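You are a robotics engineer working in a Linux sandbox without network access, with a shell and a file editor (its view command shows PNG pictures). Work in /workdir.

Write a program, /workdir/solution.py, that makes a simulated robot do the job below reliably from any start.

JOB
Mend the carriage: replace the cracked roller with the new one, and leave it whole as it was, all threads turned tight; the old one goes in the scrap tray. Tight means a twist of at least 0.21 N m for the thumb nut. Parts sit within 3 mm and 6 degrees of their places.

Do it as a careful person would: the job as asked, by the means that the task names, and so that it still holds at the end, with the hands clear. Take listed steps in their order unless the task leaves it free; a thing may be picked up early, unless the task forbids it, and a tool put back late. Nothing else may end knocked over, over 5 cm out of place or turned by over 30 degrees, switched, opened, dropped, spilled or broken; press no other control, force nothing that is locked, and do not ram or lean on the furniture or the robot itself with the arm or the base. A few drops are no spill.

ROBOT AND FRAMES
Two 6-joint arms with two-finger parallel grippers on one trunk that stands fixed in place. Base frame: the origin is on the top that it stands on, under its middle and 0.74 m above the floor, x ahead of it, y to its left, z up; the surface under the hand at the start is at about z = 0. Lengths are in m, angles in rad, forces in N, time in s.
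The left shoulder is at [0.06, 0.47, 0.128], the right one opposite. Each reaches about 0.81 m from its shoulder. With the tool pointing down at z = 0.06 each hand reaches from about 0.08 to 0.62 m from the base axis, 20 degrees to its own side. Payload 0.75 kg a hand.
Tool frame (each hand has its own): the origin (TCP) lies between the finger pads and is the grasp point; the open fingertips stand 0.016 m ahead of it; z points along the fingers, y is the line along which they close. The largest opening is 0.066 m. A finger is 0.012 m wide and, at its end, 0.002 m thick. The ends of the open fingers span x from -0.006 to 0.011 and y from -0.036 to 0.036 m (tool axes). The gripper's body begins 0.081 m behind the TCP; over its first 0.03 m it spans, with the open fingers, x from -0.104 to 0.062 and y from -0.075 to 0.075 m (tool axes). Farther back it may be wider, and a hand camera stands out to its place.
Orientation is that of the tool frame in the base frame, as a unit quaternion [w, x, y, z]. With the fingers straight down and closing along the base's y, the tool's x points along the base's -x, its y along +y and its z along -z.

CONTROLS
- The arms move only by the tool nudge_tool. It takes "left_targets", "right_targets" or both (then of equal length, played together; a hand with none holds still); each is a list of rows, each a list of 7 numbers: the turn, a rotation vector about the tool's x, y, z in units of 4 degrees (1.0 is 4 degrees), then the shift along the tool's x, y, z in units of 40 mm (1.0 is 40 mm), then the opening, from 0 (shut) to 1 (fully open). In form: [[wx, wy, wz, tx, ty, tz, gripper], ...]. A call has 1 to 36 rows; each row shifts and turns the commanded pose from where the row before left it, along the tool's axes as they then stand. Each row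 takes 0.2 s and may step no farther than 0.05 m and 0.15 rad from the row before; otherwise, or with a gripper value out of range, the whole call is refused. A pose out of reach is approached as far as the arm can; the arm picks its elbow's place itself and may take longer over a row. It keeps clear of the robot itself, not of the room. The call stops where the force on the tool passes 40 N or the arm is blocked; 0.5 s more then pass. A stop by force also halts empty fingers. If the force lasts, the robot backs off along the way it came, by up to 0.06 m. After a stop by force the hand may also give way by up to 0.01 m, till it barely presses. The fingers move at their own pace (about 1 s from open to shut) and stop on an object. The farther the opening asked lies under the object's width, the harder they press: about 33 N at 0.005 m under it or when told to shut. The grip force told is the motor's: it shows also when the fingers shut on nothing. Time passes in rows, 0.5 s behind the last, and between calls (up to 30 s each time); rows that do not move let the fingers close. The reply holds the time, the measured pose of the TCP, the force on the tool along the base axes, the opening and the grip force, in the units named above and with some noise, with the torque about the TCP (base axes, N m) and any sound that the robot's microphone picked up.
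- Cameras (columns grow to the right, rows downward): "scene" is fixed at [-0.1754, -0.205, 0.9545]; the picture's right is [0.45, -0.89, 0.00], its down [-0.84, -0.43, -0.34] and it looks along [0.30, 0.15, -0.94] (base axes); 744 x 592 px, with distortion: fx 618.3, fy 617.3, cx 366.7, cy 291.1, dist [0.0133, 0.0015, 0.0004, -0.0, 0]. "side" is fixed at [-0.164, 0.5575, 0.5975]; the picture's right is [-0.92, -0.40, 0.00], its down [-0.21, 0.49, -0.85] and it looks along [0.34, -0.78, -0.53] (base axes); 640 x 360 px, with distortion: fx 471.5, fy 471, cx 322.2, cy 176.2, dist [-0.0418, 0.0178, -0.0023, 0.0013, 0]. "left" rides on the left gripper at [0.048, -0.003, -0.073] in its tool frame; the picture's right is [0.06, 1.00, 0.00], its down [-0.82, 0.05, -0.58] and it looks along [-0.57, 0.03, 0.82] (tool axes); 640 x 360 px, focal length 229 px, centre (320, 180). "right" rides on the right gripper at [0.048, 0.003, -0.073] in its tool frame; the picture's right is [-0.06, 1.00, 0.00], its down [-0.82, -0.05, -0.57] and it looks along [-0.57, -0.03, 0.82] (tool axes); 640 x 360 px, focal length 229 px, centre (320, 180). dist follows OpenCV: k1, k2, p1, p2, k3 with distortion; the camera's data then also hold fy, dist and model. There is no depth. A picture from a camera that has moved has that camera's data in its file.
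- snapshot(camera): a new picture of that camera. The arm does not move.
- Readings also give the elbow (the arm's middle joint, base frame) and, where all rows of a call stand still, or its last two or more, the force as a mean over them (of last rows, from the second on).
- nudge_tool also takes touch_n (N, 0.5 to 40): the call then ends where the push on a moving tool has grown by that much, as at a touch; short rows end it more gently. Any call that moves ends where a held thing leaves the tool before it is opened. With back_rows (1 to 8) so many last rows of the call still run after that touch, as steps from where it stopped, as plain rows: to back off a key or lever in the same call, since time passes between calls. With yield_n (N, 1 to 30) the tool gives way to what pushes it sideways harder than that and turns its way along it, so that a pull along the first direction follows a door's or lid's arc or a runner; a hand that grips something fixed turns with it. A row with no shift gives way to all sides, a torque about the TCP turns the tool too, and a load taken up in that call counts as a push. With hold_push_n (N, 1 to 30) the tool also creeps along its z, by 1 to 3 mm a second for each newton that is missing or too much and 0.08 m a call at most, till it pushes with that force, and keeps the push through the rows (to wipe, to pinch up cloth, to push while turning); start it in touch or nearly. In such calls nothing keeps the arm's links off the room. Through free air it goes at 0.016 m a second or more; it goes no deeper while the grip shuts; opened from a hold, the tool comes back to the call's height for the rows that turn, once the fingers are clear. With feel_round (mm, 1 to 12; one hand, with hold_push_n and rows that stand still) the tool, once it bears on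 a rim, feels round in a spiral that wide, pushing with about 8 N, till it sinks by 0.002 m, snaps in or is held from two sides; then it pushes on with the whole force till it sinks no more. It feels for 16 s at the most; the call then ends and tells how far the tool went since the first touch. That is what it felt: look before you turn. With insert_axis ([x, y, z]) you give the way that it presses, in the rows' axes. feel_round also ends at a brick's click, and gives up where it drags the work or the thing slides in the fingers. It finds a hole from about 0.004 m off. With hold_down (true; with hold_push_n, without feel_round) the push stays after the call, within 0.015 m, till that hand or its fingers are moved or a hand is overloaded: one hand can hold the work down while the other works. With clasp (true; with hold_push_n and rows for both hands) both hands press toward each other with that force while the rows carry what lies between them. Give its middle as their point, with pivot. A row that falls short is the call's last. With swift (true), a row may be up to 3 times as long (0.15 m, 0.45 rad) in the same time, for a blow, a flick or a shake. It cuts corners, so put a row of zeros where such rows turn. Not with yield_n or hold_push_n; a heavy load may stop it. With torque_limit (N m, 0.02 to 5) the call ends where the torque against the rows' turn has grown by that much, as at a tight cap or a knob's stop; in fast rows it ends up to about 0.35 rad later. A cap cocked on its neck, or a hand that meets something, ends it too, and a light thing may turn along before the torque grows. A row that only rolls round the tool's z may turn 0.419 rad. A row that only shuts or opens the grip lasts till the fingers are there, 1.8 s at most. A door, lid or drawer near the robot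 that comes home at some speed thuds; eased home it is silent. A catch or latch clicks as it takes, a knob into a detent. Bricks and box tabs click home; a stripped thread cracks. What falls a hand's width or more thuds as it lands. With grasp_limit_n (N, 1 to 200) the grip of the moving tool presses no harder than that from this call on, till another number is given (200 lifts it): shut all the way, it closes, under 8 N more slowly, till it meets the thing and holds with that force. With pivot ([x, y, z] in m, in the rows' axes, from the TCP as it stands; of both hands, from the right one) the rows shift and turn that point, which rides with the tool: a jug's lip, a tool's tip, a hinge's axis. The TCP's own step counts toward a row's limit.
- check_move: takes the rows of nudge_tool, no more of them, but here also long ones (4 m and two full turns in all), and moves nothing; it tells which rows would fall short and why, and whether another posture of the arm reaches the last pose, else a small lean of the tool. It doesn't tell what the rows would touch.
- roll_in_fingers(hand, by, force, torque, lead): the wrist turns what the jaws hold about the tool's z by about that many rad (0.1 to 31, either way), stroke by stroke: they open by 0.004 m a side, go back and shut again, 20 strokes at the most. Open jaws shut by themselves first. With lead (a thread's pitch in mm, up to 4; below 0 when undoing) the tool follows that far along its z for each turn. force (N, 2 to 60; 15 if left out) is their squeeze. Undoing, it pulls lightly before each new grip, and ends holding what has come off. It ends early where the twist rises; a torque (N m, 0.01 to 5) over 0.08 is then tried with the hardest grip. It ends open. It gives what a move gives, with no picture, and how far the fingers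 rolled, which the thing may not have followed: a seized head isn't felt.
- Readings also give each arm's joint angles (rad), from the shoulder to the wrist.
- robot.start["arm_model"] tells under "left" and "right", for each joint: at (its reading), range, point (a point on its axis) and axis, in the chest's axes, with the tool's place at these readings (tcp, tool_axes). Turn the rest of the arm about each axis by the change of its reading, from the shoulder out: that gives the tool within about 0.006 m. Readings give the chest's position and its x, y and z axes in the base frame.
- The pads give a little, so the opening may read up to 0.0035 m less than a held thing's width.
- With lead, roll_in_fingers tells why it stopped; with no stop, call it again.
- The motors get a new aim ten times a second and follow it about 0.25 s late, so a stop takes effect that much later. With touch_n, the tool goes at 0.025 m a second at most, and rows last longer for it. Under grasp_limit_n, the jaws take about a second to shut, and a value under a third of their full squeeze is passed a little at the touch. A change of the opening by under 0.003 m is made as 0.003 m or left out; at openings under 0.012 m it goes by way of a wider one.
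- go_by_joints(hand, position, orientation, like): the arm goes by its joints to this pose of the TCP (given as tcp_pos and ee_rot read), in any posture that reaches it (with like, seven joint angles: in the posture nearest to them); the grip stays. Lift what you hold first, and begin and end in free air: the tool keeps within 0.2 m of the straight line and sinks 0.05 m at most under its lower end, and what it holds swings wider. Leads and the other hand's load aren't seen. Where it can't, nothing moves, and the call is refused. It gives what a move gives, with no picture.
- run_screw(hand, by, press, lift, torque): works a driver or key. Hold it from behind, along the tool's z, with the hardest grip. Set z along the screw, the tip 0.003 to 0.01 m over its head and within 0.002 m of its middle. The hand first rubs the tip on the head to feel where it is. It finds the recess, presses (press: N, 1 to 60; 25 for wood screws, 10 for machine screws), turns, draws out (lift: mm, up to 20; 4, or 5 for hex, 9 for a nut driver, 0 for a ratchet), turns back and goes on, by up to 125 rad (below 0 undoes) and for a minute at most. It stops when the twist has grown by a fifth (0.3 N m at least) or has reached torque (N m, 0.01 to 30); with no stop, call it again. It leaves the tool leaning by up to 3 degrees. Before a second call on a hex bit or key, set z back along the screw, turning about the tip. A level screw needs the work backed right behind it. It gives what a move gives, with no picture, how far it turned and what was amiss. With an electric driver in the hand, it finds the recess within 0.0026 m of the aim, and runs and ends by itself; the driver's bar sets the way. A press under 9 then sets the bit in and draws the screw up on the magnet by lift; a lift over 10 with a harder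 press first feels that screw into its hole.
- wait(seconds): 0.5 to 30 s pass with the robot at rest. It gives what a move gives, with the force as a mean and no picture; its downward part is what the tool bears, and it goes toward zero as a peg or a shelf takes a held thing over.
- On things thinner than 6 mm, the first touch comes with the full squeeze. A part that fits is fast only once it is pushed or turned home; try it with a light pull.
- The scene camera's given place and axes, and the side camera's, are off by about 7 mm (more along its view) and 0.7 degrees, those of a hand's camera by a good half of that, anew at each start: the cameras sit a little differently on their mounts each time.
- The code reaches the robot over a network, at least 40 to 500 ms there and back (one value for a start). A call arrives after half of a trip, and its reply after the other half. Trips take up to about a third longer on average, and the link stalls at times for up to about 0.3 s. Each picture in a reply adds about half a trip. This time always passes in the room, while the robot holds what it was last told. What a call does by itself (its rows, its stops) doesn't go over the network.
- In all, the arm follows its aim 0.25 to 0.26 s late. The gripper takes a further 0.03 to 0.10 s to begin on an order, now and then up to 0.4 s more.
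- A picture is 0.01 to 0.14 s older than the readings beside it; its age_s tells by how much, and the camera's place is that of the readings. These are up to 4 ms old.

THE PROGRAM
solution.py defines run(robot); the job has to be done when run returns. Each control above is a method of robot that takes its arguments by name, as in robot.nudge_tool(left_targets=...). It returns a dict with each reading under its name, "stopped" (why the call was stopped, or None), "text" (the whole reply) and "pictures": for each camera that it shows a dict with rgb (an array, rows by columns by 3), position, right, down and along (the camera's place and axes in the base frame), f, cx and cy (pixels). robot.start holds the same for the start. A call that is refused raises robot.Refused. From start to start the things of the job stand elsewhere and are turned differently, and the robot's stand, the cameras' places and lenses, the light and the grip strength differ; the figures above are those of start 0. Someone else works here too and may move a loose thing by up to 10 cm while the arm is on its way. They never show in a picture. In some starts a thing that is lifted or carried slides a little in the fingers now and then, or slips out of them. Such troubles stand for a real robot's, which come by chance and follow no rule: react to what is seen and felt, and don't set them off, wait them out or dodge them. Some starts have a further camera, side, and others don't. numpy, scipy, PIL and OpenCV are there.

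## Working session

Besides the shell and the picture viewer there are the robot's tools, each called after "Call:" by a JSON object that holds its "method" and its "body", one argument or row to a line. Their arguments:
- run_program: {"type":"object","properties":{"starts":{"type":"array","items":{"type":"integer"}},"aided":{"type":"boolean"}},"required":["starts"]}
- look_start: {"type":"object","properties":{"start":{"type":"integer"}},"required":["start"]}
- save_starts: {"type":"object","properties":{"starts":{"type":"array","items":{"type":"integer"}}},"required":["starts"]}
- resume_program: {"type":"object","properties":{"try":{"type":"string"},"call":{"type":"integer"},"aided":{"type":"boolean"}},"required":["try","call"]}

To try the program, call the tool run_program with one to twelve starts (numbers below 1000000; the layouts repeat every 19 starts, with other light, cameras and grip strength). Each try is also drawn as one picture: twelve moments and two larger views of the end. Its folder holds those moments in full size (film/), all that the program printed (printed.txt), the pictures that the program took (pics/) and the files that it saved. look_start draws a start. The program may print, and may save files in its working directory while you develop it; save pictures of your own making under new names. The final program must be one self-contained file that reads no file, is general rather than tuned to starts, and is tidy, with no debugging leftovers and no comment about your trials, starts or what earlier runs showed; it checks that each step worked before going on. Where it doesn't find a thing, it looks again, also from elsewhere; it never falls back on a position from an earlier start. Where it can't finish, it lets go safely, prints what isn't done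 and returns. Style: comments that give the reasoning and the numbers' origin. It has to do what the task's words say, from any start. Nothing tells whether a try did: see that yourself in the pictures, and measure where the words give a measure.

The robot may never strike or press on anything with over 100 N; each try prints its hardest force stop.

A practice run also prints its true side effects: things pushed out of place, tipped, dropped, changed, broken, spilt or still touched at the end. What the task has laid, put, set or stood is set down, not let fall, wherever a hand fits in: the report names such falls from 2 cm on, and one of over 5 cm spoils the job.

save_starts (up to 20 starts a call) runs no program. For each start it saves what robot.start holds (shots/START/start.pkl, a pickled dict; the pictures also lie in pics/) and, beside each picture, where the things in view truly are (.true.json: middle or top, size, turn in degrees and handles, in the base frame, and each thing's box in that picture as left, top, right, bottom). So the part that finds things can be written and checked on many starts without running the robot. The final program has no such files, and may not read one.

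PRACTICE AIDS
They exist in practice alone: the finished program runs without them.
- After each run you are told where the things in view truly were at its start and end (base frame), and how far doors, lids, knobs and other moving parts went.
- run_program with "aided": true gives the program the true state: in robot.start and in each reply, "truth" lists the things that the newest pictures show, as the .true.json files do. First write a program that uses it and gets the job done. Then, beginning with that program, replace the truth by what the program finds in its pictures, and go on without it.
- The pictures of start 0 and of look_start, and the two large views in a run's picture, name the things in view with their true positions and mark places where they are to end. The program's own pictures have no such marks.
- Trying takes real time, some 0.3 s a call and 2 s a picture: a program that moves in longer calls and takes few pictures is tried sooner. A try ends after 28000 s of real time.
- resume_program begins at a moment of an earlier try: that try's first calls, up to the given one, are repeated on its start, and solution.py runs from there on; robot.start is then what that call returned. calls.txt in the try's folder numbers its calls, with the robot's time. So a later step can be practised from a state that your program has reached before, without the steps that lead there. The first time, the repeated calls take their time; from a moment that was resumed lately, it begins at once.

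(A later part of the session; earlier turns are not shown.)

Call:
{"method": "run_program", "body": {
  "starts": [140,141,142,143,144,146,147,148,149,150,151,152],
  "aided": true
}}

```text
start 140: the program ran to its end; ended at 1187 s after 628 calls; force stops 0; side effects: none; picture: runs/019_start140/film.png
truly, at the start (base frame, m): roller middle [0.166, 0.1, 0.026], turned -90.0 degrees; roller middle [0.214, 0.1, 0.026], turned -90.0 degrees; roller middle [0.064, 0.082, 0.008], turned 132.0 degrees; roller middle [0.214, 0.02, 0.026], turned -90.0 degrees; cup deck middle [0.19, 0.06, 0.044], turned -90.0 degrees; rubber buffer middle [0.19, 0.13, 0.05], turned -90.0 degrees; rubber buffer middle [0.19, -0.01, 0.05], turned -90.0 degrees; thumb nut middle [0.19, 0.13, 0.065], turned -90.0 degrees; thumb nut middle [0.19, -0.01, 0.065], turned -90.0 degrees; cracked roller middle [0.166, 0.02, 0.026], turned -90.0 degrees; w scrap top [0.32, -0.231, 0.004], turned -60.0 degrees; leaflet middle [0.388, 0.172, 0.133], turned -99.0 degrees; carriage chassis middle [0.19, 0.06, 0.035], turned -90.0 degrees; scrap tray middle [0.32, -0.231, 0.013], turned -60.0 degrees
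truly, at the end (base frame, m): roller middle [0.167, 0.1, 0.026], turned -91.0 degrees; roller middle [0.215, 0.1, 0.026], turned -91.0 degrees; roller middle [0.166, 0.02, 0.026], turned -125.0 degrees; roller middle [0.214, 0.02, 0.026], turned -90.0 degrees; cup deck middle [0.191, 0.06, 0.044], turned -90.0 degrees; rubber buffer middle [0.19, 0.13, 0.05], turned -116.0 degrees; rubber buffer middle [0.19, -0.01, 0.05], turned -106.0 degrees; thumb nut middle [0.19, 0.13, 0.065], turned 75.0 degrees; thumb nut middle [0.19, -0.01, 0.065], turned -169.0 degrees; cracked roller middle [0.322, -0.229, 0.012], turned -136.0 degrees; w scrap top [0.32, -0.231, 0.004], turned -60.0 degrees; scrap tray middle [0.32, -0.231, 0.013], turned -60.0 degrees; leaflet middle [0.388, 0.172, 0.133], turned -99.0 degrees; green measure body middle [0.28, -0.725, 0.048], turned -102.0 degrees; short sight glass middle [0.155, -0.76, 0.018], turned 90.0 degrees; carriage chassis middle [0.19, 0.06, 0.035], turned -90.0 degrees
DONE call 623 sim 1187.0 real 1838 cpu 64

start 141: the program ran to its end; ended at 949 s after 569 calls; force stops 0; side effects: none; picture: runs/019_start141/film.png
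truly, at the start (base frame, m): roller middle [0.166, 0.1, 0.026], turned -90.0 degrees; roller middle [0.214, 0.1, 0.026], turned -90.0 degrees; roller middle [0.073, -0.182, 0.008], turned -26.0 degrees; roller middle [0.214, 0.02, 0.026], turned -90.0 degrees; cup deck middle [0.19, 0.06, 0.044], turned -90.0 degrees; rubber buffer middle [0.19, 0.13, 0.05], turned -90.0 degrees; rubber buffer middle [0.19, -0.01, 0.05], turned -90.0 degrees; thumb nut middle [0.19, 0.13, 0.065], turned -90.0 degrees; thumb nut middle [0.19, -0.01, 0.065], turned -90.0 degrees; cracked roller middle [0.166, 0.02, 0.026], turned -90.0 degrees; w scrap top [0.203, -0.267, 0.004], turned -82.0 degrees; leaflet middle [0.436, 0.155, 0.133], turned -83.0 degrees; carriage chassis middle [0.19, 0.06, 0.035], turned -90.0 degrees; scrap tray middle [0.203, -0.267, 0.013], turned -82.0 degrees
truly, at the end (base frame, m): roller middle [0.166, 0.1, 0.026], turned -89.0 degrees; roller middle [0.214, 0.1, 0.026], turned -91.0 degrees; roller middle [0.166, 0.02, 0.026], turned -26.0 degrees; roller middle [0.213, 0.019, 0.026], turned -91.0 degrees; cup deck middle [0.189, 0.059, 0.044], turned -90.0 degrees; rubber buffer middle [0.19, 0.129, 0.05], turned -88.0 degrees; rubber buffer middle [0.189, -0.01, 0.05], turned -91.0 degrees; thumb nut middle [0.19, 0.13, 0.065], turned 114.0 degrees; thumb nut middle [0.19, -0.01, 0.065], turned 108.0 degrees; cracked roller middle [0.205, -0.263, 0.012], turned -165.0 degrees; w scrap top [0.203, -0.267, 0.004], turned -82.0 degrees; scrap tray middle [0.203, -0.267, 0.013], turned -82.0 degrees; leaflet middle [0.436, 0.155, 0.133], turned -83.0 degrees; green measure body middle [0.28, -0.725, 0.048], turned -102.0 degrees; carriage chassis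 middle [0.19, 0.06, 0.035], turned -90.0 degrees; red measure body middle [0.28, -0.815, 0.042], turned -82.0 degrees
DONE call 566 sim 948.8 real 1533 cpu 59

start 142: the program ran to its end; ended at 1097 s after 634 calls; force stops 0; side effects: none; picture: runs/019_start142/film.png
truly, at the start (base frame, m): roller middle [0.166, 0.05, 0.026], turned -90.0 degrees; roller middle [0.214, 0.05, 0.026], turned -90.0 degrees; roller middle [0.148, -0.187, 0.008], turned -180.0 degrees; roller middle [0.214, -0.03, 0.026], turned -90.0 degrees; cup deck middle [0.19, 0.01, 0.044], turned -90.0 degrees; rubber buffer middle [0.19, 0.08, 0.05], turned -90.0 degrees; rubber buffer middle [0.19, -0.06, 0.05], turned -90.0 degrees; thumb nut middle [0.19, 0.08, 0.065], turned -90.0 degrees; thumb nut middle [0.19, -0.06, 0.065], turned -90.0 degrees; cracked roller middle [0.166, -0.03, 0.026], turned -90.0 degrees; w scrap top [0.298, -0.365, 0.004], turned -82.0 degrees; leaflet middle [0.451, 0.085, 0.133], turned -95.0 degrees; carriage chassis middle [0.19, 0.01, 0.035], turned -90.0 degrees; scrap tray middle [0.298, -0.365, 0.013], turned -82.0 degrees
truly, at the end (base frame, m): roller middle [0.166, 0.05, 0.026], turned -89.0 degrees; roller middle [0.215, 0.05, 0.026], turned -89.0 degrees; roller middle [0.166, -0.03, 0.026], turned -177.0 degrees; roller middle [0.214, -0.03, 0.026], turned -89.0 degrees; cup deck middle [0.191, 0.011, 0.044], turned -90.0 degrees; rubber buffer middle [0.191, 0.08, 0.05], turned -105.0 degrees; rubber buffer middle [0.189, -0.059, 0.05], turned -88.0 degrees; thumb nut middle [0.19, 0.08, 0.065], turned -17.0 degrees; thumb nut middle [0.19, -0.06, 0.065], turned 21.0 degrees; cracked roller middle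 [0.299, -0.359, 0.012], turned -165.0 degrees; w scrap top [0.298, -0.365, 0.004], turned -82.0 degrees; scrap tray middle [0.298, -0.365, 0.013], turned -82.0 degrees; green measure body middle [0.28, -0.775, 0.048], turned -102.0 degrees; leaflet middle [0.451, 0.085, 0.133], turned -95.0 degrees
DONE call 631 sim 1096.7 real 1764 cpu 50

start 143: the program ran to its end; ended at 969 s after 571 calls; force stops 0; side effects: none; picture: runs/019_start143/film.png
truly, at the start (base frame, m): roller middle [0.166, 0.1, 0.026], turned -90.0 degrees; roller middle [0.214, 0.1, 0.026], turned -90.0 degrees; roller middle [0.272, -0.041, 0.008], turned -139.0 degrees; roller middle [0.214, 0.02, 0.026], turned -90.0 degrees; cup deck middle [0.19, 0.06, 0.044], turned -90.0 degrees; rubber buffer middle [0.19, 0.13, 0.05], turned -90.0 degrees; rubber buffer middle [0.19, -0.01, 0.05], turned -90.0 degrees; thumb nut middle [0.19, 0.13, 0.065], turned -90.0 degrees; thumb nut middle [0.19, -0.01, 0.065], turned -90.0 degrees; cracked roller middle [0.166, 0.02, 0.026], turned -90.0 degrees; w scrap top [0.293, -0.305, 0.004], turned -126.0 degrees; leaflet middle [0.444, 0.186, 0.133], turned -93.0 degrees; carriage chassis middle [0.19, 0.06, 0.035], turned -90.0 degrees; scrap tray middle [0.293, -0.305, 0.013], turned -126.0 degrees
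truly, at the end (base frame, m): roller middle [0.166, 0.1, 0.026], turned -91.0 degrees; roller middle [0.214, 0.1, 0.026], turned -93.0 degrees; roller middle [0.166, 0.02, 0.026], turned -119.0 degrees; roller middle [0.214, 0.02, 0.026], turned -90.0 degrees; cup deck middle [0.189, 0.06, 0.044], turned -90.0 degrees; rubber buffer middle [0.19, 0.13, 0.05], turned -80.0 degrees; rubber buffer middle [0.189, -0.01, 0.05], turned -92.0 degrees; thumb nut middle [0.19, 0.13, 0.065], turned 75.0 degrees; thumb nut middle [0.19, -0.01, 0.065], turned -79.0 degrees; cracked roller middle [0.294, -0.307, 0.012], turned -45.0 degrees; w scrap top [0.293, -0.305, 0.004], turned -126.0 degrees; scrap tray middle [0.293, -0.305, 0.013], turned -126.0 degrees; leaflet middle [0.444, 0.186, 0.133], turned -93.0 degrees; carriage chassis middle [0.19, 0.06, 0.035], turned -90.0 degrees
DONE call 568 sim 968.8 real 1515 cpu 56

start 144: the program ran to its end; ended at 1142 s after 627 calls; force stops 0; side effects: none; picture: runs/019_start144/film.png
truly, at the start (base frame, m): roller middle [0.166, 0.05, 0.026], turned -90.0 degrees; roller middle [0.214, 0.05, 0.026], turned -90.0 degrees; roller middle [0.277, -0.093, 0.008], turned 71.0 degrees; roller middle [0.214, -0.03, 0.026], turned -90.0 degrees; cup deck middle [0.19, 0.01, 0.044], turned -90.0 degrees; rubber buffer middle [0.19, 0.08, 0.05], turned -90.0 degrees; rubber buffer middle [0.19, -0.06, 0.05], turned -90.0 degrees; thumb nut middle [0.19, 0.08, 0.065], turned -90.0 degrees; thumb nut middle [0.19, -0.06, 0.065], turned -90.0 degrees; cracked roller middle [0.166, -0.03, 0.026], turned -90.0 degrees; w scrap top [0.098, -0.299, 0.004], turned -122.0 degrees; leaflet middle [0.474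, -0.108, 0.133], turned -80.0 degrees; carriage chassis middle [0.19, 0.01, 0.035], turned -90.0 degrees; scrap tray middle [0.098, -0.299, 0.013], turned -122.0 degrees
truly, at the end (base frame, m): roller middle [0.166, 0.05, 0.026], turned -91.0 degrees; roller middle [0.214, 0.05, 0.026], turned -91.0 degrees; roller middle [0.166, -0.03, 0.026], turned 21.0 degrees; roller middle [0.214, -0.03, 0.026], turned -90.0 degrees; cup deck middle [0.19, 0.01, 0.044], turned -91.0 degrees; rubber buffer middle [0.191, 0.08, 0.05], turned -76.0 degrees; rubber buffer middle [0.19, -0.06, 0.05], turned -105.0 degrees; thumb nut middle [0.19, 0.08, 0.065], turned 102.0 degrees; thumb nut middle [0.19, -0.06, 0.065], turned 91.0 degrees; cracked roller middle [0.102, -0.3, 0.012], turned -46.0 degrees; w scrap top [0.098, -0.299, 0.004], turned -122.0 degrees; scrap tray middle [0.098, -0.299, 0.013], turned -122.0 degrees; green measure body middle [0.28, -0.775, 0.048], turned -102.0 degrees; leaflet middle [0.474, -0.108, 0.133], turned -80.0 degrees
DONE call 623 sim 1141.6 real 1754 cpu 51

start 146: the program ran to its end; ended at 458 s after 218 calls; force stops 0; side effects: w nut1 on the floor; picture: runs/019_start146/film.png
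truly, at the start (base frame, m): roller middle [0.166, 0.1, 0.026], turned -90.0 degrees; roller middle [0.214, 0.1, 0.026], turned -90.0 degrees; roller middle [0.316, 0.182, 0.008], turned -26.0 degrees; roller middle [0.214, 0.02, 0.026], turned -90.0 degrees; cup deck middle [0.19, 0.06, 0.044], turned -90.0 degrees; rubber buffer middle [0.19, 0.13, 0.05], turned -90.0 degrees; rubber buffer middle [0.19, -0.01, 0.05], turned -90.0 degrees; thumb nut middle [0.19, 0.13, 0.065], turned -90.0 degrees; thumb nut middle [0.19, -0.01, 0.065], turned -90.0 degrees; cracked roller middle [0.166, 0.02, 0.026], turned -90.0 degrees; w scrap top [0.224, -0.18, 0.004], turned 0.0 degrees; leaflet middle [0.516, 0.062, 0.133], turned -88.0 degrees; scrap tray middle [0.224, -0.18, 0.013], turned 0.0 degrees; carriage chassis middle [0.19, 0.06, 0.035], turned -90.0 degrees
truly, at the end (base frame, m): roller middle [0.166, 0.1, 0.026], turned -90.0 degrees; roller middle [0.214, 0.1, 0.026], turned -90.0 degrees; roller middle [0.316, 0.182, 0.008], turned -26.0 degrees; roller middle [0.214, 0.02, 0.026], turned -90.0 degrees; cup deck middle [0.19, 0.06, 0.044], turned -90.0 degrees; rubber buffer middle [0.19, 0.13, 0.05], turned -90.0 degrees; rubber buffer middle [0.19, -0.01, 0.05], turned -90.0 degrees; thumb nut middle [0.19, 0.13, 0.065], turned -90.0 degrees; thumb nut middle [-0.225, -0.675, -0.732], turned 11.0 degrees; cracked roller middle [0.166, 0.019, 0.026], turned -90.0 degrees; w scrap top [0.227, -0.18, 0.004], turned 1.0 degrees; scrap tray middle [0.227, -0.18, 0.013], turned 1.0 degrees; green measure body middle [0.28, -0.725, 0.048], turned -102.0 degrees; short sight glass middle [0.155, -0.76, 0.018], turned 90.0 degrees; carriage chassis middle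 [0.19, 0.06, 0.035], turned -90.0 degrees; red measure body middle [0.28, -0.815, 0.042], turned -82.0 degrees
FAILED Trouble('the right thumb nut was not found in any place where a hand can take it') in taking off the right thumb nut and buffer call 218 sim 458.3 real 626 cpu 55

start 147: the program ran to its end; ended at 191 s after 92 calls; force stops 0; side effects: none; picture: runs/019_start147/film.png
truly, at the start (base frame, m): roller middle [0.166, 0.0, 0.026], turned -90.0 degrees; roller middle [0.214, 0.0, 0.026], turned -90.0 degrees; roller middle [0.3, -0.068, 0.008], turned -153.0 degrees; roller middle [0.214, -0.08, 0.026], turned -90.0 degrees; cup deck middle [0.19, -0.04, 0.044], turned -90.0 degrees; rubber buffer middle [0.19, 0.03, 0.05], turned -90.0 degrees; rubber buffer middle [0.19, -0.11, 0.05], turned -90.0 degrees; thumb nut middle [0.19, 0.03, 0.065], turned -90.0 degrees; thumb nut middle [0.19, -0.11, 0.065], turned -90.0 degrees; cracked roller middle [0.166, -0.08, 0.026], turned -90.0 degrees; w scrap top [0.129, -0.244, 0.004], turned 74.0 degrees; carriage chassis middle [0.19, -0.04, 0.035], turned -90.0 degrees; leaflet middle [0.501, -0.107, 0.133], turned -95.0 degrees; scrap tray middle [0.129, -0.244, 0.013], turned 74.0 degrees
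truly, at the end (base frame, m): roller middle [0.166, 0.001, 0.026], turned -90.0 degrees; roller middle [0.214, 0.001, 0.026], turned -90.0 degrees; roller middle [0.3, -0.068, 0.008], turned -153.0 degrees; roller middle [0.215, -0.079, 0.026], turned -90.0 degrees; cup deck middle [0.19, -0.04, 0.044], turned -90.0 degrees; rubber buffer middle [0.19, 0.03, 0.05], turned -90.0 degrees; rubber buffer middle [0.191, -0.11, 0.05], turned -90.0 degrees; thumb nut middle [0.19, 0.03, 0.065], turned -90.0 degrees; thumb nut middle [0.229, -0.16, 0.008], turned -11.0 degrees; cracked roller middle [0.166, -0.08, 0.026], turned -90.0 degrees; w scrap top [0.129, -0.244, 0.004], turned 74.0 degrees; scrap tray middle [0.129, -0.244, 0.013], turned 74.0 degrees; carriage chassis middle [0.19, -0.04, 0.035], turned -90.0 degrees; leaflet middle [0.501, -0.107, 0.133], turned -95.0 degrees
FAILED error("OpenCV(4.12.0) /io/opencv/modules/imgproc/src/imgwarp.cpp:1703: error: (-215:Assertion failed) !_map1.empty() in function 'remap'\n") in taking off the right thumb nut and buffer call 91 sim 190.3 real 334 cpu 17

start 148: the program ran to its end; ended at 1082 s after 564 calls; force stops 0; side effects: none; picture: runs/019_start148/film.png
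truly, at the start (base frame, m): roller middle [0.166, 0.0, 0.026], turned -90.0 degrees; roller middle [0.214, 0.0, 0.026], turned -90.0 degrees; roller middle [0.016, -0.139, 0.008], turned 154.0 degrees; roller middle [0.214, -0.08, 0.026], turned -90.0 degrees; cup deck middle [0.19, -0.04, 0.044], turned -90.0 degrees; rubber buffer middle [0.19, 0.03, 0.05], turned -90.0 degrees; rubber buffer middle [0.19, -0.11, 0.05], turned -90.0 degrees; thumb nut middle [0.19, 0.03, 0.065], turned -90.0 degrees; thumb nut middle [0.19, -0.11, 0.065], turned -90.0 degrees; cracked roller middle [0.166, -0.08, 0.026], turned -90.0 degrees; w scrap top [0.061, -0.267, 0.004], turned 84.0 degrees; scrap tray middle [0.061, -0.267, 0.013], turned 84.0 degrees
truly, at the end (base frame, m): roller middle [0.166, 0.0, 0.026], turned -90.0 degrees; roller middle [0.214, 0.0, 0.026], turned -91.0 degrees; roller middle [0.166, -0.08, 0.026], turned -14.0 degrees; roller middle [0.214, -0.08, 0.026], turned -91.0 degrees; cup deck middle [0.19, -0.041, 0.044], turned -91.0 degrees; rubber buffer middle [0.191, 0.031, 0.05], turned -163.0 degrees; rubber buffer middle [0.189, -0.11, 0.05], turned -89.0 degrees; thumb nut middle [0.19, 0.03, 0.065], turned 95.0 degrees; thumb nut middle [0.19, -0.11, 0.065], turned -7.0 degrees; cracked roller middle [0.066, -0.271, 0.012], turned -14.0 degrees; w scrap top [0.061, -0.267, 0.004], turned 84.0 degrees; scrap tray middle [0.061, -0.267, 0.013], turned 84.0 degrees; carriage chassis middle [0.19, -0.04, 0.035], turned -90.0 degrees; leaflet middle [0.416, -0.024, 0.133], turned -90.0 degrees
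DONE call 563 sim 1082.2 real 1703 cpu 39

start 149: the program ran to its end; ended at 1322 s after 722 calls; force stops 0; side effects: none; picture: runs/019_start149/film.png
truly, at the start (base frame, m): roller middle [0.166, 0.1, 0.026], turned -90.0 degrees; roller middle [0.214, 0.1, 0.026], turned -90.0 degrees; roller middle [0.092, -0.121, 0.008], turned -180.0 degrees; roller middle [0.214, 0.02, 0.026], turned -90.0 degrees; cup deck middle [0.19, 0.06, 0.044], turned -90.0 degrees; rubber buffer middle [0.19, 0.13, 0.05], turned -90.0 degrees; rubber buffer middle [0.19, -0.01, 0.05], turned -90.0 degrees; thumb nut middle [0.19, 0.13, 0.065], turned -90.0 degrees; thumb nut middle [0.19, -0.01, 0.065], turned -90.0 degrees; cracked roller middle [0.166, 0.02, 0.026], turned -90.0 degrees; w scrap top [0.244, -0.176, 0.004], turned 126.0 degrees; leaflet middle [0.46, -0.038, 0.133], turned -94.0 degrees; carriage chassis middle [0.19, 0.06, 0.035], turned -90.0 degrees; scrap tray middle [0.244, -0.176, 0.013], turned 126.0 degrees
truly, at the end (base frame, m): roller middle [0.167, 0.1, 0.026], turned -90.0 degrees; roller middle [0.214, 0.1, 0.026], turned -95.0 degrees; roller middle [0.166, 0.02, 0.026], turned -59.0 degrees; roller middle [0.214, 0.02, 0.026], turned -90.0 degrees; cup deck middle [0.19, 0.061, 0.044], turned -90.0 degrees; rubber buffer middle [0.19, 0.13, 0.05], turned -105.0 degrees; rubber buffer middle [0.19, -0.009, 0.05], turned -76.0 degrees; thumb nut middle [0.19, 0.13, 0.065], turned 83.0 degrees; thumb nut middle [0.19, -0.01, 0.065], turned 84.0 degrees; cracked roller middle [0.247, -0.172, 0.012], turned 15.0 degrees; w scrap top [0.244, -0.176, 0.004], turned 126.0 degrees; scrap tray middle [0.244,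 -0.176, 0.013], turned 126.0 degrees; green measure body middle [0.28, -0.725, 0.048], turned -102.0 degrees; short sight glass middle [0.155, -0.76, 0.018], turned 90.0 degrees; carriage chassis middle [0.19, 0.06, 0.035], turned -90.0 degrees
DONE call 719 sim 1321.6 real 2047 cpu 116

start 150: the program ran to its end; ended at 1302 s after 670 calls; force stops 0; side effects: none; picture: runs/019_start150/film.png
truly, at the start (base frame, m): roller middle [0.116, 0.0, 0.026], turned -90.0 degrees; roller middle [0.164, 0.0, 0.026], turned -90.0 degrees; roller middle [0.112, -0.251, 0.008], turned -39.0 degrees; roller middle [0.164, -0.08, 0.026], turned -90.0 degrees; cup deck middle [0.14, -0.04, 0.044], turned -90.0 degrees; rubber buffer middle [0.14, 0.03, 0.05], turned -90.0 degrees; rubber buffer middle [0.14, -0.11, 0.05], turned -90.0 degrees; thumb nut middle [0.14, 0.03, 0.065], turned -90.0 degrees; thumb nut middle [0.14, -0.11, 0.065], turned -90.0 degrees; cracked roller middle [0.116, -0.08, 0.026], turned -90.0 degrees; w scrap top [0.243, -0.29, 0.004], turned -113.0 degrees; leaflet middle [0.417, 0.077, 0.133], turned -85.0 degrees; carriage chassis middle [0.14, -0.04, 0.035], turned -90.0 degrees; scrap tray middle [0.243, -0.29, 0.013], turned -113.0 degrees
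truly, at the end (base frame, m): roller middle [0.117, 0.0, 0.026], turned -91.0 degrees; roller middle [0.165, -0.001, 0.026], turned -94.0 degrees; roller middle [0.116, -0.08, 0.026], turned -89.0 degrees; roller middle [0.164, -0.081, 0.026], turned -91.0 degrees; cup deck middle [0.141, -0.039, 0.044], turned -90.0 degrees; rubber buffer middle [0.141, 0.029, 0.05], turned -87.0 degrees; rubber buffer middle [0.139, -0.11, 0.05], turned -171.0 degrees; thumb nut middle [0.14, 0.03, 0.065], turned 116.0 degrees; thumb nut middle [0.14, -0.11, 0.065], turned 79.0 degrees; cracked roller middle [0.232, -0.257, 0.012], turned -38.0 degrees; w scrap top [0.243, -0.29, 0.004], turned -113.0 degrees; scrap tray middle [0.243, -0.29, 0.013], turned -113.0 degrees; leaflet middle [0.417, 0.077, 0.133], turned -85.0 degrees; carriage chassis middle [0.14, -0.04, 0.035], turned -90.0 degrees; green measure body middle [0.23, -0.825, 0.048], turned -102.0 degrees
DONE call 666 sim 1301.7 real 2048 cpu 58

start 151: the program ran to its end; ended at 1294 s after 656 calls; force stops 0; side effects: none; picture: runs/019_start151/film.png
truly, at the start (base frame, m): roller middle [0.166, 0.1, 0.026], turned -90.0 degrees; roller middle [0.214, 0.1, 0.026], turned -90.0 degrees; roller middle [0.081, -0.168, 0.008], turned -70.0 degrees; roller middle [0.214, 0.02, 0.026], turned -90.0 degrees; cup deck middle [0.19, 0.06, 0.044], turned -90.0 degrees; rubber buffer middle [0.19, 0.13, 0.05], turned -90.0 degrees; rubber buffer middle [0.19, -0.01, 0.05], turned -90.0 degrees; thumb nut middle [0.19, 0.13, 0.065], turned -90.0 degrees; thumb nut middle [0.19, -0.01, 0.065], turned -90.0 degrees; cracked roller middle [0.166, 0.02, 0.026], turned -90.0 degrees;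 w scrap top [0.215, -0.254, 0.004], turned -94.0 degrees; leaflet middle [0.43, 0.164, 0.133], turned -70.0 degrees; carriage chassis middle [0.19, 0.06, 0.035], turned -90.0 degrees; scrap tray middle [0.215, -0.254, 0.013], turned -94.0 degrees
truly, at the end (base frame, m): roller middle [0.166, 0.1, 0.026], turned -90.0 degrees; roller middle [0.214, 0.1, 0.026], turned -90.0 degrees; roller middle [0.166, 0.02, 0.026], turned -32.0 degrees; roller middle [0.214, 0.02, 0.026], turned -90.0 degrees; cup deck middle [0.19, 0.061, 0.044], turned -90.0 degrees; rubber buffer middle [0.191, 0.13, 0.05], turned -89.0 degrees; rubber buffer middle [0.189, -0.01, 0.05], turned -90.0 degrees; thumb nut middle [0.19, 0.13, 0.065], turned 177.0 degrees; thumb nut middle [0.19, -0.01, 0.065], turned -176.0 degrees; cracked roller middle [0.22, -0.256, 0.012], turned -16.0 degrees; w scrap top [0.215, -0.254, 0.004], turned -94.0 degrees; scrap tray middle [0.215, -0.254, 0.013], turned -94.0 degrees; leaflet middle [0.43, 0.164, 0.133], turned -70.0 degrees; green measure body middle [0.28, -0.725, 0.048], turned -102.0 degrees; short sight glass middle [0.155, -0.76, 0.018], turned 90.0 degrees; carriage chassis middle [0.19, 0.06, 0.035], turned -90.0 degrees
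DONE call 653 sim 1293.4 real 1987 cpu 62

start 152: the program ran to its end; ended at 1119 s after 665 calls; force stops 0; side effects: w roller worn was dropped, not set down; picture: runs/019_start152/film.png
truly, at the start (base frame, m): roller middle [0.166, 0.1, 0.026], turned -90.0 degrees; roller middle [0.214, 0.1, 0.026], turned -90.0 degrees; roller middle [0.13, -0.077, 0.008], turned -24.0 degrees; roller middle [0.214, 0.02, 0.026], turned -90.0 degrees; cup deck middle [0.19, 0.06, 0.044], turned -90.0 degrees; rubber buffer middle [0.19, 0.13, 0.05], turned -90.0 degrees; rubber buffer middle [0.19, -0.01, 0.05], turned -90.0 degrees; thumb nut middle [0.19, 0.13, 0.065], turned -90.0 degrees; thumb nut middle [0.19, -0.01, 0.065], turned -90.0 degrees; cracked roller middle [0.166, 0.02, 0.026], turned -90.0 degrees; w scrap top [0.105, -0.311, 0.004], turned -115.0 degrees; leaflet middle [0.416, 0.025, 0.133], turned -93.0 degrees; carriage chassis middle [0.19, 0.06, 0.035], turned -90.0 degrees; scrap tray middle [0.105, -0.311, 0.013], turned -115.0 degrees
truly, at the end (base frame, m): roller middle [0.166, 0.1, 0.026], turned -86.0 degrees; roller middle [0.214, 0.1, 0.026], turned -86.0 degrees; roller middle [0.166, 0.02, 0.026], turned -32.0 degrees; roller middle [0.214, 0.02, 0.026], turned -85.0 degrees; cup deck middle [0.19, 0.06, 0.044], turned -90.0 degrees; rubber buffer middle [0.19, 0.129, 0.05], turned -86.0 degrees; rubber buffer middle [0.19, -0.009, 0.05], turned 12.0 degrees; thumb nut middle [0.19, 0.13, 0.065], turned 79.0 degrees; thumb nut middle [0.19, -0.01, 0.065], turned 92.0 degrees; cracked roller middle [0.103, -0.32, 0.012], turned -47.0 degrees; w scrap top [0.105, -0.311, 0.004], turned -115.0 degrees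; scrap tray middle [0.105, -0.311, 0.013], turned -115.0 degrees; green measure body middle [0.28, -0.725, 0.048], turned -102.0 degrees; carriage chassis middle [0.19, 0.06, 0.035], turned -90.0 degrees; red measure body middle [0.28, -0.815, 0.042], turned -82.0 degrees; leaflet middle [0.416, 0.025, 0.133], turned -93.0 degrees
DONE call 659 sim 1119.0 real 1838 cpu 55
```

```bash
cd /workdir && tail -30 runs/019_start147/log.txt | cut -c1-220; echo; for s in 140 141 142 143 144 146 147 148 149 150 151 152; do echo "== $s"; grep -E "trying again|INJECTED" runs/019_start$s/log.txt | grep -v '   !' | cut -c1-140; done
```

```text
    r = f(self, *a, **k)
  File "solution.py", line 1743, in put_aside
    self.carry(arm, part, lambda *_: self.park(arm, arm), is_parked)
    ~~~~~~~~~~^^^^^^^^^^^^^^^^^^^^^^^^^^^^^^^^^^^^^^^^^^^^^^^^^^^^^^
  File "solution.py", line 1708, in carry
    self.take(arm if part.seated else self.hand_for(arm, part) or arm, part)
    ~~~~~~~~~^^^^^^^^^^^^^^^^^^^^^^^^^^^^^^^^^^^^^^^^^^^^^^^^^^^^^^^^^^^^^^^
  File "solution.py", line 2025, in g
    r = f(self, *a, **k)
  File "solution.py", line 1519, in take
    self.reach_to(arm, self.hover_over(arm, part))
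                       ~~~~~~~~~~~~~~~^^^^^^^^^^^
  File "solution.py", line 1490, in hover_over
    if not bench.locate(bench.look(arm), part, part.middle()[:2], 0.12):
           ~~~~~~~~~~~~^^^^^^^^^^^^^^^^^^^^^^^^^^^^^^^^^^^^^^^^^^^^^^^^
  File "solution.py", line 2025, in g
    r = f(self, *a, **k)
  File "solution.py", line 1207, in locate
    others = self.examine(picture, part, apply(flat, shape.middle), 2.5 * MM)
  File "solution.py", line 1169, in examine
    guesses = self.likely_poses(picture, part.shape, part.shape.attitudes(), middles, 8)
  File "solution.py", line 1141, in likely_poses
    score = np.minimum(np.linalg.norm(sample(picture.logs, within) - sample(picture.logs, without), axis=2), 0.6)
                                      ~~~~~~^^^^^^^^^^^^^^^^^^^^^^
  File "solution.py", line 178, in sample
    values = cv2.remap(image, flat[..., 0], flat[..., 1], cv2.INTER_LINEAR,
                       borderMode=cv2.BORDER_REPLICATE)
cv2.error: OpenCV(4.12.0) /io/opencv/modules/imgproc/src/imgwarp.cpp:1703: error: (-215:Assertion failed) !_map1.empty() in function 'remap'

FAILED error("OpenCV(4.12.0) /io/opencv/modules/imgproc/src/imgwarp.cpp:1703: error: (-215:Assertion failed) !_map1.empty() in function 'remap'\n") in taking off the right thumb nut and buffer

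== 140
the right buffer slipped out of the fingers; trying again
the left buffer slipped out of the fingers; trying again
the deck slipped out of the fingers; trying again
the new roller slipped out of the fingers; trying again
the deck slipped out of the fingers; trying again
== 141
the right thumb nut slipped out of the fingers; trying again
the deck slipped out of the fingers; trying again
the left thumb nut slipped out of the fingers; trying again
== 142
the left buffer slipped out of the fingers; trying again
the deck slipped out of the fingers; trying again
the right buffer slipped out of the fingers; trying again
== 143
the fingers did not get hold of the right thumb nut; trying again
the right thumb nut slipped out of the fingers; trying again
the right arm was stopped: right hand out of reach, approached as far as the arm can; trying again
the new roller slipped out of the fingers; trying again
the left thumb nut slipped out of the fingers; trying again
== 144
the new roller slipped out of the fingers; trying again
the deck slipped out of the fingers; trying again
the right thumb nut slipped out of the fingers; trying again
the left thumb nut slipped out of the fingers; trying again
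== 146
the right thumb nut slipped out of the fingers; trying again
the right thumb nut slipped out of the fingers; trying again
the fingers did not get hold of the right thumb nut; trying again
the right thumb nut slipped out of the fingers; trying again
the fingers did not get hold of the right thumb nut; trying again
the fingers did not get hold of the right thumb nut; trying again
== 147
the right thumb nut slipped out of the fingers; trying again
== 148
the right thumb nut slipped out of the fingers; trying again
== 149
the deck slipped out of the fingers; trying again
the deck slipped out of the fingers; trying again
the left buffer slipped out of the fingers; trying again
the left buffer is not where it was; trying again
the left buffer is not where it was; trying again
the left buffer is not where it was; trying again
the left buffer is not where it was; trying again
the left buffer is not where it was; trying again
the left hand found no grip on the left buffer; trying again
== 150
the deck slipped out of the fingers; trying again
the cracked roller slipped out of the fingers; trying again
the new roller slipped out of the fingers; trying again
the right buffer slipped out of the fingers; trying again
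== 151
the left thumb nut slipped out of the fingers; trying again
the fingers did not get hold of the left thumb nut; trying again
the deck slipped out of the fingers; trying again
the new roller slipped out of the fingers; trying again
== 152
the right thumb nut slipped out of the fingers; trying again
the right buffer slipped out of the fingers; trying again
the left thumb nut slipped out of the fingers; trying again
the cracked roller slipped out of the fingers; trying again
the new roller slipped out of the fingers; trying again
the right thumb nut slipped out of the fingers; trying again
```

```bash
cd /workdir && grep -n -B12 -A40 "INJECTED" runs/019_start146/log.txt | cut -c1-230 | head -120
```

```text
(no output)
```

```bash
cd /workdir && grep -c INJECTED runs/019_start*/log.txt | tr '\n' ' '; echo; sed -n '/^.*UNSCREW right/,$p' runs/019_start146/log.txt | grep -v "settle\|  roll " | cut -c1-210 | head -130
```

```text
runs/019_start140/log.txt:5 runs/019_start141/log.txt:3 runs/019_start142/log.txt:3 runs/019_start143/log.txt:3 runs/019_start144/log.txt:4 runs/019_start146/log.txt:0 runs/019_start147/log.txt:1 runs/019_start148/log.txt:1 runs/019_start149/log.txt:3 runs/019_start150/log.txt:4 runs/019_start151/log.txt:3 runs/019_start152/log.txt:6 
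[17 48s] UNSCREW right right thumb nut
[20 54s]     look right [  1.5 -70.8 108.7] tilt [-0.1  0.2] yaw 89.9 | ok 192 0.90 innov 0.17 [-0.3 -0.3 -0.2] chassis [-0.1  0.4] 0.02
[20 54s]       on post right thumb nut [ -0.1 -70.1  57.2] tilt [-0.1 -0. ] yaw -0.0 n 69 0.80 true [  0. -70.  57.] tilt 0 yaw 0.0
[20 54s] TURN_NUT right right thumb nut 0.0643
[24 60s]   stroke [-2.4  2.4]
[26 63s]     grip 26.2 33.1 N [ -0.2 -69.5  76.9] tilt [-0.2  0. ] yaw -47.0 F [0.7 1.9 0. ]
[30 72s]     grip 26.6 32.8 N [  0.3 -69.7  76.9] tilt [-0.1 -0.3] yaw -47.3 F [0.3 2.1 0.2]
[34 80s]     grip 26.8 33.0 N [  0.2 -71.1  77. ] tilt [-0.1 -0. ] yaw -47.3 F [ 0.6  0.7 -0.9]
[39 90s]     grip 26.9 32.6 N [ -0.1 -69.7  77.3] tilt [-0.4 -0.5] yaw -47.2 F [1.  1.2 0.1]
[43 99s]     grip 26.9 33.0 N [  0.5 -71.3  77.4] tilt [-0.4 -0.4] yaw -47.2 F [-0.6  2.3 -0.1]
[47 108s]     grip 26.7 32.8 N [ -0.4 -70.6  78.1] tilt [-0.2 -0.7] yaw -47.5 F [-0.4  3.2  0.2]
[53 119s]     grip 26.4 33.0 N [  0.4 -71.   77.3] tilt [-0.2  0.1] yaw -46.9 F [0.1 3.7 0.5]
[57 128s]     grip 26.2 33.1 N [ -0.6 -70.3  78.4] tilt [ 0.1 -0.1] yaw -47.3 F [-0.7 -0.9  0.2]
[61 136s]     grip 26.6 32.7 N [ -0.  -70.2  79.4] tilt [-0.2 -0.1] yaw -47.2 F [-0.9 -2.1 -0.5]
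[65 145s]     grip 26.9 33.5 N [  0.1 -70.5  79.3] tilt [-0.2 -0.1] yaw -47.3 F [ 0.   1.7 -0.3]
[70 157s]     look right [  0.5 -70.5 108.6] tilt [0.2 0.3] yaw 89.7 | ok 194 0.92 innov 0.13 [-0.1 -0.2 -0.3] chassis [-0.2  0. ] 0.06
[70 157s]       on post right thumb nut [ -0.1 -70.2  62.9] tilt [0.  0.2] yaw 0.0 n 78 0.91 true [  0. -70.  63.] tilt 0 yaw 224.0
[70 157s] PUT_ASIDE right right thumb nut
[70 157s] TAKE right right thumb nut
[73 160s]     look right [ -1.  -70.8 115.9] tilt [ 0.2 -0.1] yaw 89.9 | ok 199 0.90 innov 0.10 [-0.2  0.   0.1] chassis [-0.1  0. ] 0.04
[73 160s]       on post right thumb nut [  0.2 -70.1  62.6] tilt [-0.2  0.1] yaw -0.0 n 82 0.95 true [  0. -70.  63.] tilt 0 yaw 224.0
[76 165s]     grip 26.2 32.7 N [  0.  -70.3  82.5] tilt [0.1 0.3] yaw 90.1 F [-0.4 -1.8 -0.1]
[78 167s]     look right [ -0.2 -71.7  95.2] tilt [0.1 0.7] yaw 90.1 | ok 113 0.93 innov 0.06 [ 0.  -0.1 -0.1] chassis [-0.1  0.3] 0.15
[78 167s]       held right thumb nut [ -0.1 -71.6  76.4] tilt [0.3 1.2] yaw 0.0 hand [-0.4 -0.1 18.8] [0.6 0.2]  shares [0.88] true [  0. -71.  76.] tilt 1 yaw 223.0
[78 167s] SET_DOWN right [ -49.3 -153.5   -0.3] tilt [0. 0.] yaw 0.3 -2.3515
[79 171s]    ! nudge_tool {} -> stopped in row 10 (right hand): the held thing left the tool; the commanded pose is now the measured one {}
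the right thumb nut slipped out of the fingers; trying again
[81 174s] SEARCH right thumb nut
[84 178s]     look right [-14.5 -96.9 129.7] tilt [-0. -0.] yaw 90.0 | ok 205 0.90 innov 0.05 [0.1 0.4 0.1] chassis [ 0.1 -0.1] 0.07
[84 178s]     spot right thumb nut None 0.01 
[84 178s]       locate right thumb nut False [-14.8 -96.5  78.2] tilt [-0.7  0. ] yaw 44.4 T 0 shares [0.11 0.09 0.11 0.15] true [ -57. -209.    0.] tilt 180 yaw -11.0
[87 185s]     spot right thumb nut None 0.15 true [ 0. 70. 57.] tilt 0 yaw 0.0
[90 192s]     look right [ -0.2 -29.3 131. ] tilt [0.1 0.1] yaw 89.9 | ok 206 0.92 innov 0.04 [-0.2 -0.3  0.2] chassis [-0.1  0.1] 0.15
[90 192s]     spot right thumb nut None 0.00 
[90 192s]       locate right thumb nut False [-14.8 -96.5  78.2] tilt [-0.7  0. ] yaw 44.4 T 0 shares [0.07 0.07 0.07 0.25] true [ -57. -209.    0.] tilt 180 yaw -11.0
[93 199s]     look right [ -80.  -119.9  128.7] tilt [-0.4  0.4] yaw -15.2 | ok 198 0.96 innov 0.14 [0.9 0.5 0.1] chassis [-0.3 -0. ] 0.19
[93 199s]     spot right thumb nut [ -61.8 -207.8    0. ] tilt [0. 0.] yaw -0.0 0.76 
[93 199s]     spot right thumb nut None 0.20 
[93 199s]       locate right thumb nut False [-14.8 -96.5  78.2] tilt [-0.7  0. ] yaw 44.4 T 0 shares [0.   0.   0.   0.   0.7  0.74 0.43 0.52 0.48 0.54 0.52 0.64 0.45 0.48 0.39 0.44] true [ -57. -209.    0.] t
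[96 207s]     look right [  81.4 -151.2  128.4] tilt [-0.2 -0.1] yaw 90.0 | ok 167 0.93 innov 0.04 [ 0.1 -0.2 -0. ] chassis [-0.1 -0. ] 0.12
[96 207s]     spot right thumb nut None 0.04 
[96 207s]       locate right thumb nut False [-14.8 -96.5  78.2] tilt [-0.7  0. ] yaw 44.4 T 0 shares [0. 0. 0. 0.] true [ -57. -209.    0.] tilt 180 yaw -11.0
[99 212s]     look right [  -2.  -282.6  127.2] tilt [0.2 0.6] yaw 89.8 | ok 261 0.88 innov 0.05 [ 1.1 -0.2  0. ] chassis [-0.  -0.1] 0.10
[99 212s]     spot right thumb nut [ -55.8 -207.8    0. ] tilt [0. 0.] yaw -0.0 1.07 
[99 212s]       locate right thumb nut True [ -57.7 -210.5   16. ] tilt [ 0.  -0.1] yaw 179.8 T 180 shares [0.34 0.3  0.32 0.33 0.86 0.97] true [ -57. -209.    0.] tilt 180 yaw -11.0
[99 212s]     best grip right [ -67.5 -213.1   18.2] tilt [-44.8 -11.9] yaw 14.8 20.0
[99 212s]     best grip left None -1000.0
[99 212s]     best grip right [ -67.5 -213.1   18.2] tilt [-44.8 -11.9] yaw 14.8 20.0
[99 212s]     best grip left None -1000.0
[99 212s] TAKE right right thumb nut
[99 212s]     best grip right [ -67.5 -213.1   18.2] tilt [-44.8 -11.9] yaw 14.8 20.0
[102 224s]     look right [ -99.2 -220.2   42. ] tilt [-44.9 -11.9] yaw 14.6 | ok 85 0.87 innov 0.35 [0.1 0.5 0.3] chassis [-0.2  0. ] 0.05
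[102 224s]     spot right thumb nut [ -65.5 -212.3    0. ] tilt [0. 0.] yaw -0.0 1.27 
[102 224s]       locate right thumb nut True [ -59.  -210.5   16. ] tilt [ 0.1 -0. ] yaw -179.2 T 180 shares [0.45 0.76 0.47 0.44 0.31 0.44 0.77 0.76 0.78 0.32 0.75 0.48 0.43 0.39 0.46 0.41] true [ -57. -209.  
[102 224s]     best grip right [ -68.7 -213.2   18.2] tilt [-44.6 -12.6] yaw 15.8 20.0
[108 234s]     grip 26.9 33.0 N [ -68.1 -214.4   17. ] tilt [-44.4 -12.3] yaw 15.5 F [ 0.7 -0.3 -1. ]
[110 236s]     look right [ -69.1 -212.2   34.7] tilt [-44.3 -12.6] yaw 15.6 | ok 85 0.93 innov 0.13 [ 0.1 -0.3 -0.5] chassis [-0.2 -0.1] -0.02
[110 236s]       held right thumb nut [ -59.  -209.6   33.5] tilt [ 0.1 -0.1] yaw -178.9 hand [-5.2 -0.2  9.1] [46.1 -0.1]  shares [0.82] true [ -58. -208.   18.] tilt 180 yaw -11.0
[110 236s] SET_DOWN right [ -64.2 -168.6   -0.3] tilt [0. 0.] yaw 0.3 -2.6133
[111 240s]    ! nudge_tool {} -> stopped in row 6 (right hand): the held thing left the tool; the commanded pose is now the measured one {}
the right thumb nut slipped out of the fingers; trying again
[113 244s] SEARCH right thumb nut
[116 251s]     look right [ -60.3 -208.9  128.2] tilt [-0.   0.4] yaw 90.0 | ok 159 0.87 innov 0.08 [0.2 0.1 0.1] chassis [ 0.1 -0.2] 0.09
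[116 251s]     spot right thumb nut None 0.01 
[116 251s]       locate right thumb nut False [ -59.9 -208.9   73.6] tilt [1.8 0.7] yaw -171.8 T 0 shares [0.36 0.37 0.35 0.34] true [ -22. -343.    6.] tilt 90 yaw -60.0
[119 257s]     spot right thumb nut [ -19.8 -351.8    0. ] tilt [0. 0.] yaw -0.0 1.11 true [ -22. -343.    6.] tilt 90 yaw -60.0
[122 262s]     look right [ -19.5 -352.1  132. ] tilt [-0.4 -0.7] yaw 90.2 | ok 256 0.88 innov 0.10 [ 0.7  0.1 -0.1] chassis [0. 0.] 0.12
[122 262s]     spot right thumb nut [ -21.6 -343.6    0. ] tilt [0. 0.] yaw -0.0 1.08 
[122 262s]       locate right thumb nut True [ -25.8 -337.3   13.7] tilt [-28.7  49.6] yaw -59.9 T 90 shares [0.49 0.54 0.77 0.76 0.95 0.93 0.94 0.46 0.93 0.47 0.75 0.52 0.96 0.54 0.73 0.37] true [ -22. -343.  
[122 262s]     best grip right [ -14.4 -351.7   31.7] tilt [ 33.8 -34. ] yaw 120.1 20.0
[122 262s]     best grip left None -1000.0
[122 262s]     best grip right [ -14.4 -351.7   31.7] tilt [ 33.8 -34. ] yaw 120.1 20.0
[122 262s]     best grip left None -1000.0
[122 262s] TAKE right right thumb nut
[122 262s]     best grip right [ -14.4 -351.7   31.7] tilt [ 33.8 -34. ] yaw 120.1 20.0
[125 273s]     look right [   9.3 -375.    54.5] tilt [ 34.  -33.9] yaw 120.3 | no 22 0.47 innov 0.00 [0. 0. 0.] chassis [ 0.1 -0. ] 0.04
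[125 273s]     spot right thumb nut [ -43.6 -318.     0. ] tilt [0. 0.] yaw -0.0 1.19 
[125 273s]     spot right thumb nut [ -23.6 -344.     0. ] tilt [0. 0.] yaw -0.0 1.07 
[125 273s]       locate right thumb nut True [ -25.6 -337.7   13.7] tilt [ 28.9 -49.5] yaw -59.7 T 90 shares [0.07 0.24 0.42 0.38 0.41 0.36 0.39 0.4  0.35 0.39 0.38 0.38 0.4  0.41 0.41 0.37] true [ -22. -343.  
[125 273s]     best grip right [ -14.  -351.9   32.9] tilt [ 34.5 -33.4] yaw 120.3 20.0
[128 280s]     grip 18.9 33.6 N [ -13.5 -350.9   36.5] tilt [ 34.5 -33.9] yaw 120.3 F [-1.  -1.4  9.2]
the fingers did not get hold of the right thumb nut; trying again
[131 284s] SEARCH right thumb nut
[134 290s]     look right [ -26.  -337.5  130.2] tilt [-0.1  0.1] yaw 89.9 | ok 239 0.83 innov 0.11 [ 0.5  0.3 -0.1] chassis [ 0.  -0.2] 0.10
[134 290s]     spot right thumb nut [ -27.4 -347.5    0. ] tilt [0. 0.] yaw -0.0 1.02 
[134 290s]       locate right thumb nut True [ -30.8 -340.2   13.9] tilt [-28.2  49.8] yaw -60.4 T 90 shares [0.39 0.41 0.72 0.75 0.86 0.73 0.71 0.67 0.86 0.76 0.86 0.52 0.43 0.49 0.42 0.42] true [ -27. -346.  
[134 290s]     best grip right [ -19.9 -354.9   27.8] tilt [ 31.8 -35.6] yaw 119.7 20.0
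[134 290s]     best grip left None -1000.0
[134 290s]     best grip right [ -19.9 -354.9   27.8] tilt [ 31.8 -35.6] yaw 119.7 20.0
[134 290s]     best grip left None -1000.0
[134 290s] TAKE right right thumb nut
[134 290s]     best grip right [ -19.9 -354.9   27.8] tilt [ 31.8 -35.6] yaw 119.7 20.0
[137 301s]     look right [   1.5 -378.5   49.4] tilt [ 31.7 -35.7] yaw 119.4 | no 22 0.49 innov 0.00 [0. 0. 0.] chassis [ 0.1 -0. ] 0.05
[137 301s]     spot right thumb nut [ -54.6 -309.     0. ] tilt [0. 0.] yaw -0.0 1.14 
[137 301s]       locate right thumb nut True [ -30.6 -340.9   13.8] tilt [ 28.8 -49.5] yaw -59.8 T 90 shares [0.15 0.06 0.41 0.35 0.43 0.43 0.35 0.35 0.37 0.38 0.37 0.41 0.25 0.31 0.44 0.36] true [ -27. -346.  
[137 301s]     best grip right [ -19.6 -355.4   26.4] tilt [ 32.  -34.8] yaw 120.1 20.0
[143 311s]     grip 26.3 32.7 N [ -20.3 -355.    25. ] tilt [ 32.1 -34.8] yaw 120.2 F [-1.3  0.2 -0.2]
[144 313s]    ! nudge_tool {} -> stopped in row 6 (right hand): the held thing left the tool; the commanded pose is now the measured one {}
the right thumb nut slipped out of the fingers; trying again
[146 317s] SEARCH right thumb nut
[149 323s]     look right [ -28.7 -341.6  130.5] tilt [-0.4 -0.2] yaw 90.0 | ok 241 0.84 innov 0.07 [ 0.5  0.2 -0. ] chassis [ 0.2 -0.1] 0.09
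[149 323s]     spot right thumb nut [ -26.1 -352.4    0. ] tilt [0. 0.] yaw -0.0 1.02 
[149 323s]       locate right thumb nut True [ -31.3 -345.8   13.8] tilt [-26.9  50.6] yaw -61.9 T 90 shares [0.43 0.41 0.93 0.88 0.69 0.83 0.88 0.56 0.69 0.52 0.88 0.47 0.89 0.46 0.47 0.49] true [ -28. -352.  
[149 323s]     best grip right [ -20.2 -360.5   34.9] tilt [ 33.7 -34.9] yaw 118.2 20.0
[149 323s]     best grip left None -1000.0
[149 323s]     best grip right [ -20.2 -360.5   34.9] tilt [ 33.7 -34.9] yaw 118.2 20.0
[149 323s]     best grip left None -1000.0
[149 323s] TAKE right right thumb nut
[149 323s]     best grip right [ -20.2 -360.5   34.9] tilt [ 33.7 -34.9] yaw 118.2 20.0
[152 334s]     look right [   4.1 -384.8   56.8] tilt [ 33.6 -34.6] yaw 118.3 | no 26 0.49 innov 0.00 [0. 0. 0.] chassis [ 0.1 -0. ] 0.03
[152 334s]     spot right thumb nut [ -45.4 -326.7    0. ] tilt [0. 0.] yaw -0.0 1.22 
[152 334s]       locate right thumb nut True [ -30.5 -347.    13.6] tilt [ 26.7 -50.7] yaw -62.3 T 90 shares [0.09 0.27 0.44 0.4  0.34 0.45 0.3  0.35 0.39 0.34 0.44 0.39 0.39 0.32 0.44 0.37] true [ -28. -352.  
[152 334s]     best grip right [ -19.5 -361.6   33.7] tilt [ 33.4 -34.7] yaw 117.6 20.0
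[155 340s]     grip 18.6 33.0 N [ -18.8 -360.6   36.8] tilt [ 33.1 -35.3] yaw 117.3 F [1.4 0.  4.8]
the fingers did not get hold of the right thumb nut; trying again
[158 344s] SEARCH right thumb nut
[161 350s]     look right [ -31.  -347.4  132. ] tilt [-0.4 -0.4] yaw 89.7 | ok 240 0.83 innov 0.06 [ 0.5 -0.   0.1] chassis [ 0.1 -0.1] 0.15
[161 350s]     spot right thumb nut [ -32.3 -354.8    0. ] tilt [0. 0.] yaw -0.0 1.01 
[161 350s]       locate right thumb nut True [ -35.7 -346.9   13.8] tilt [-24.5  51.8] yaw -64.7 T 90 shares [0.43 0.46 0.96 0.82 0.71 0.76 0.73 0.74 0.96 0.97 0.96 0.94 0.96 0.95 0.49 0.43] true [ -32. -353.  
[161 350s]     best grip right [ -25.5 -362.2   32.5] tilt [ 31.1 -36.8] yaw 115.4 20.0
[161 350s]     best grip left None -1000.0
[161 350s]     best grip right [ -25.5 -362.2   32.5] tilt [ 31.1 -36.8] yaw 115.4 20.0
[161 350s]     best grip left None -1000.0
[161 350s] TAKE right right thumb nut
[161 350s]     best grip right [ -25.5 -362.2   32.5] tilt [ 31.1 -36.8] yaw 115.4 20.0
[164 360s]     look right [  -2.3 -386.9   54.8] tilt [ 30.8 -36.6] yaw 115.3 | no 23 0.28 innov 0.00 [0. 0. 0.] chassis [ 0.1 -0. ] 0.01
[164 360s]     spot right thumb nut [ -52. -324.    0.] tilt [0. 0.] yaw -0.0 1.18 
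[164 360s]       locate right thumb nut True [ -36.  -347.3   13.6] tilt [ 24.6 -51.8] yaw -64.6 T 90 shares [0.07 0.22 0.38 0.42 0.33 0.32 0.4  0.39 0.4  0.36 0.47 0.37 0.16 0.36 0.19 0.4 ] true [ -32. -353.  
[164 360s]     best grip right [ -25.6 -362.3   33.5] tilt [ 31.9 -36. ] yaw 115.3 20.0
[167 366s]     grip 18.7 33.5 N [ -25.1 -361.3   36.7] tilt [ 31.9 -36.5] yaw 115.3 F [-0.8 -0.8  5.3]
```

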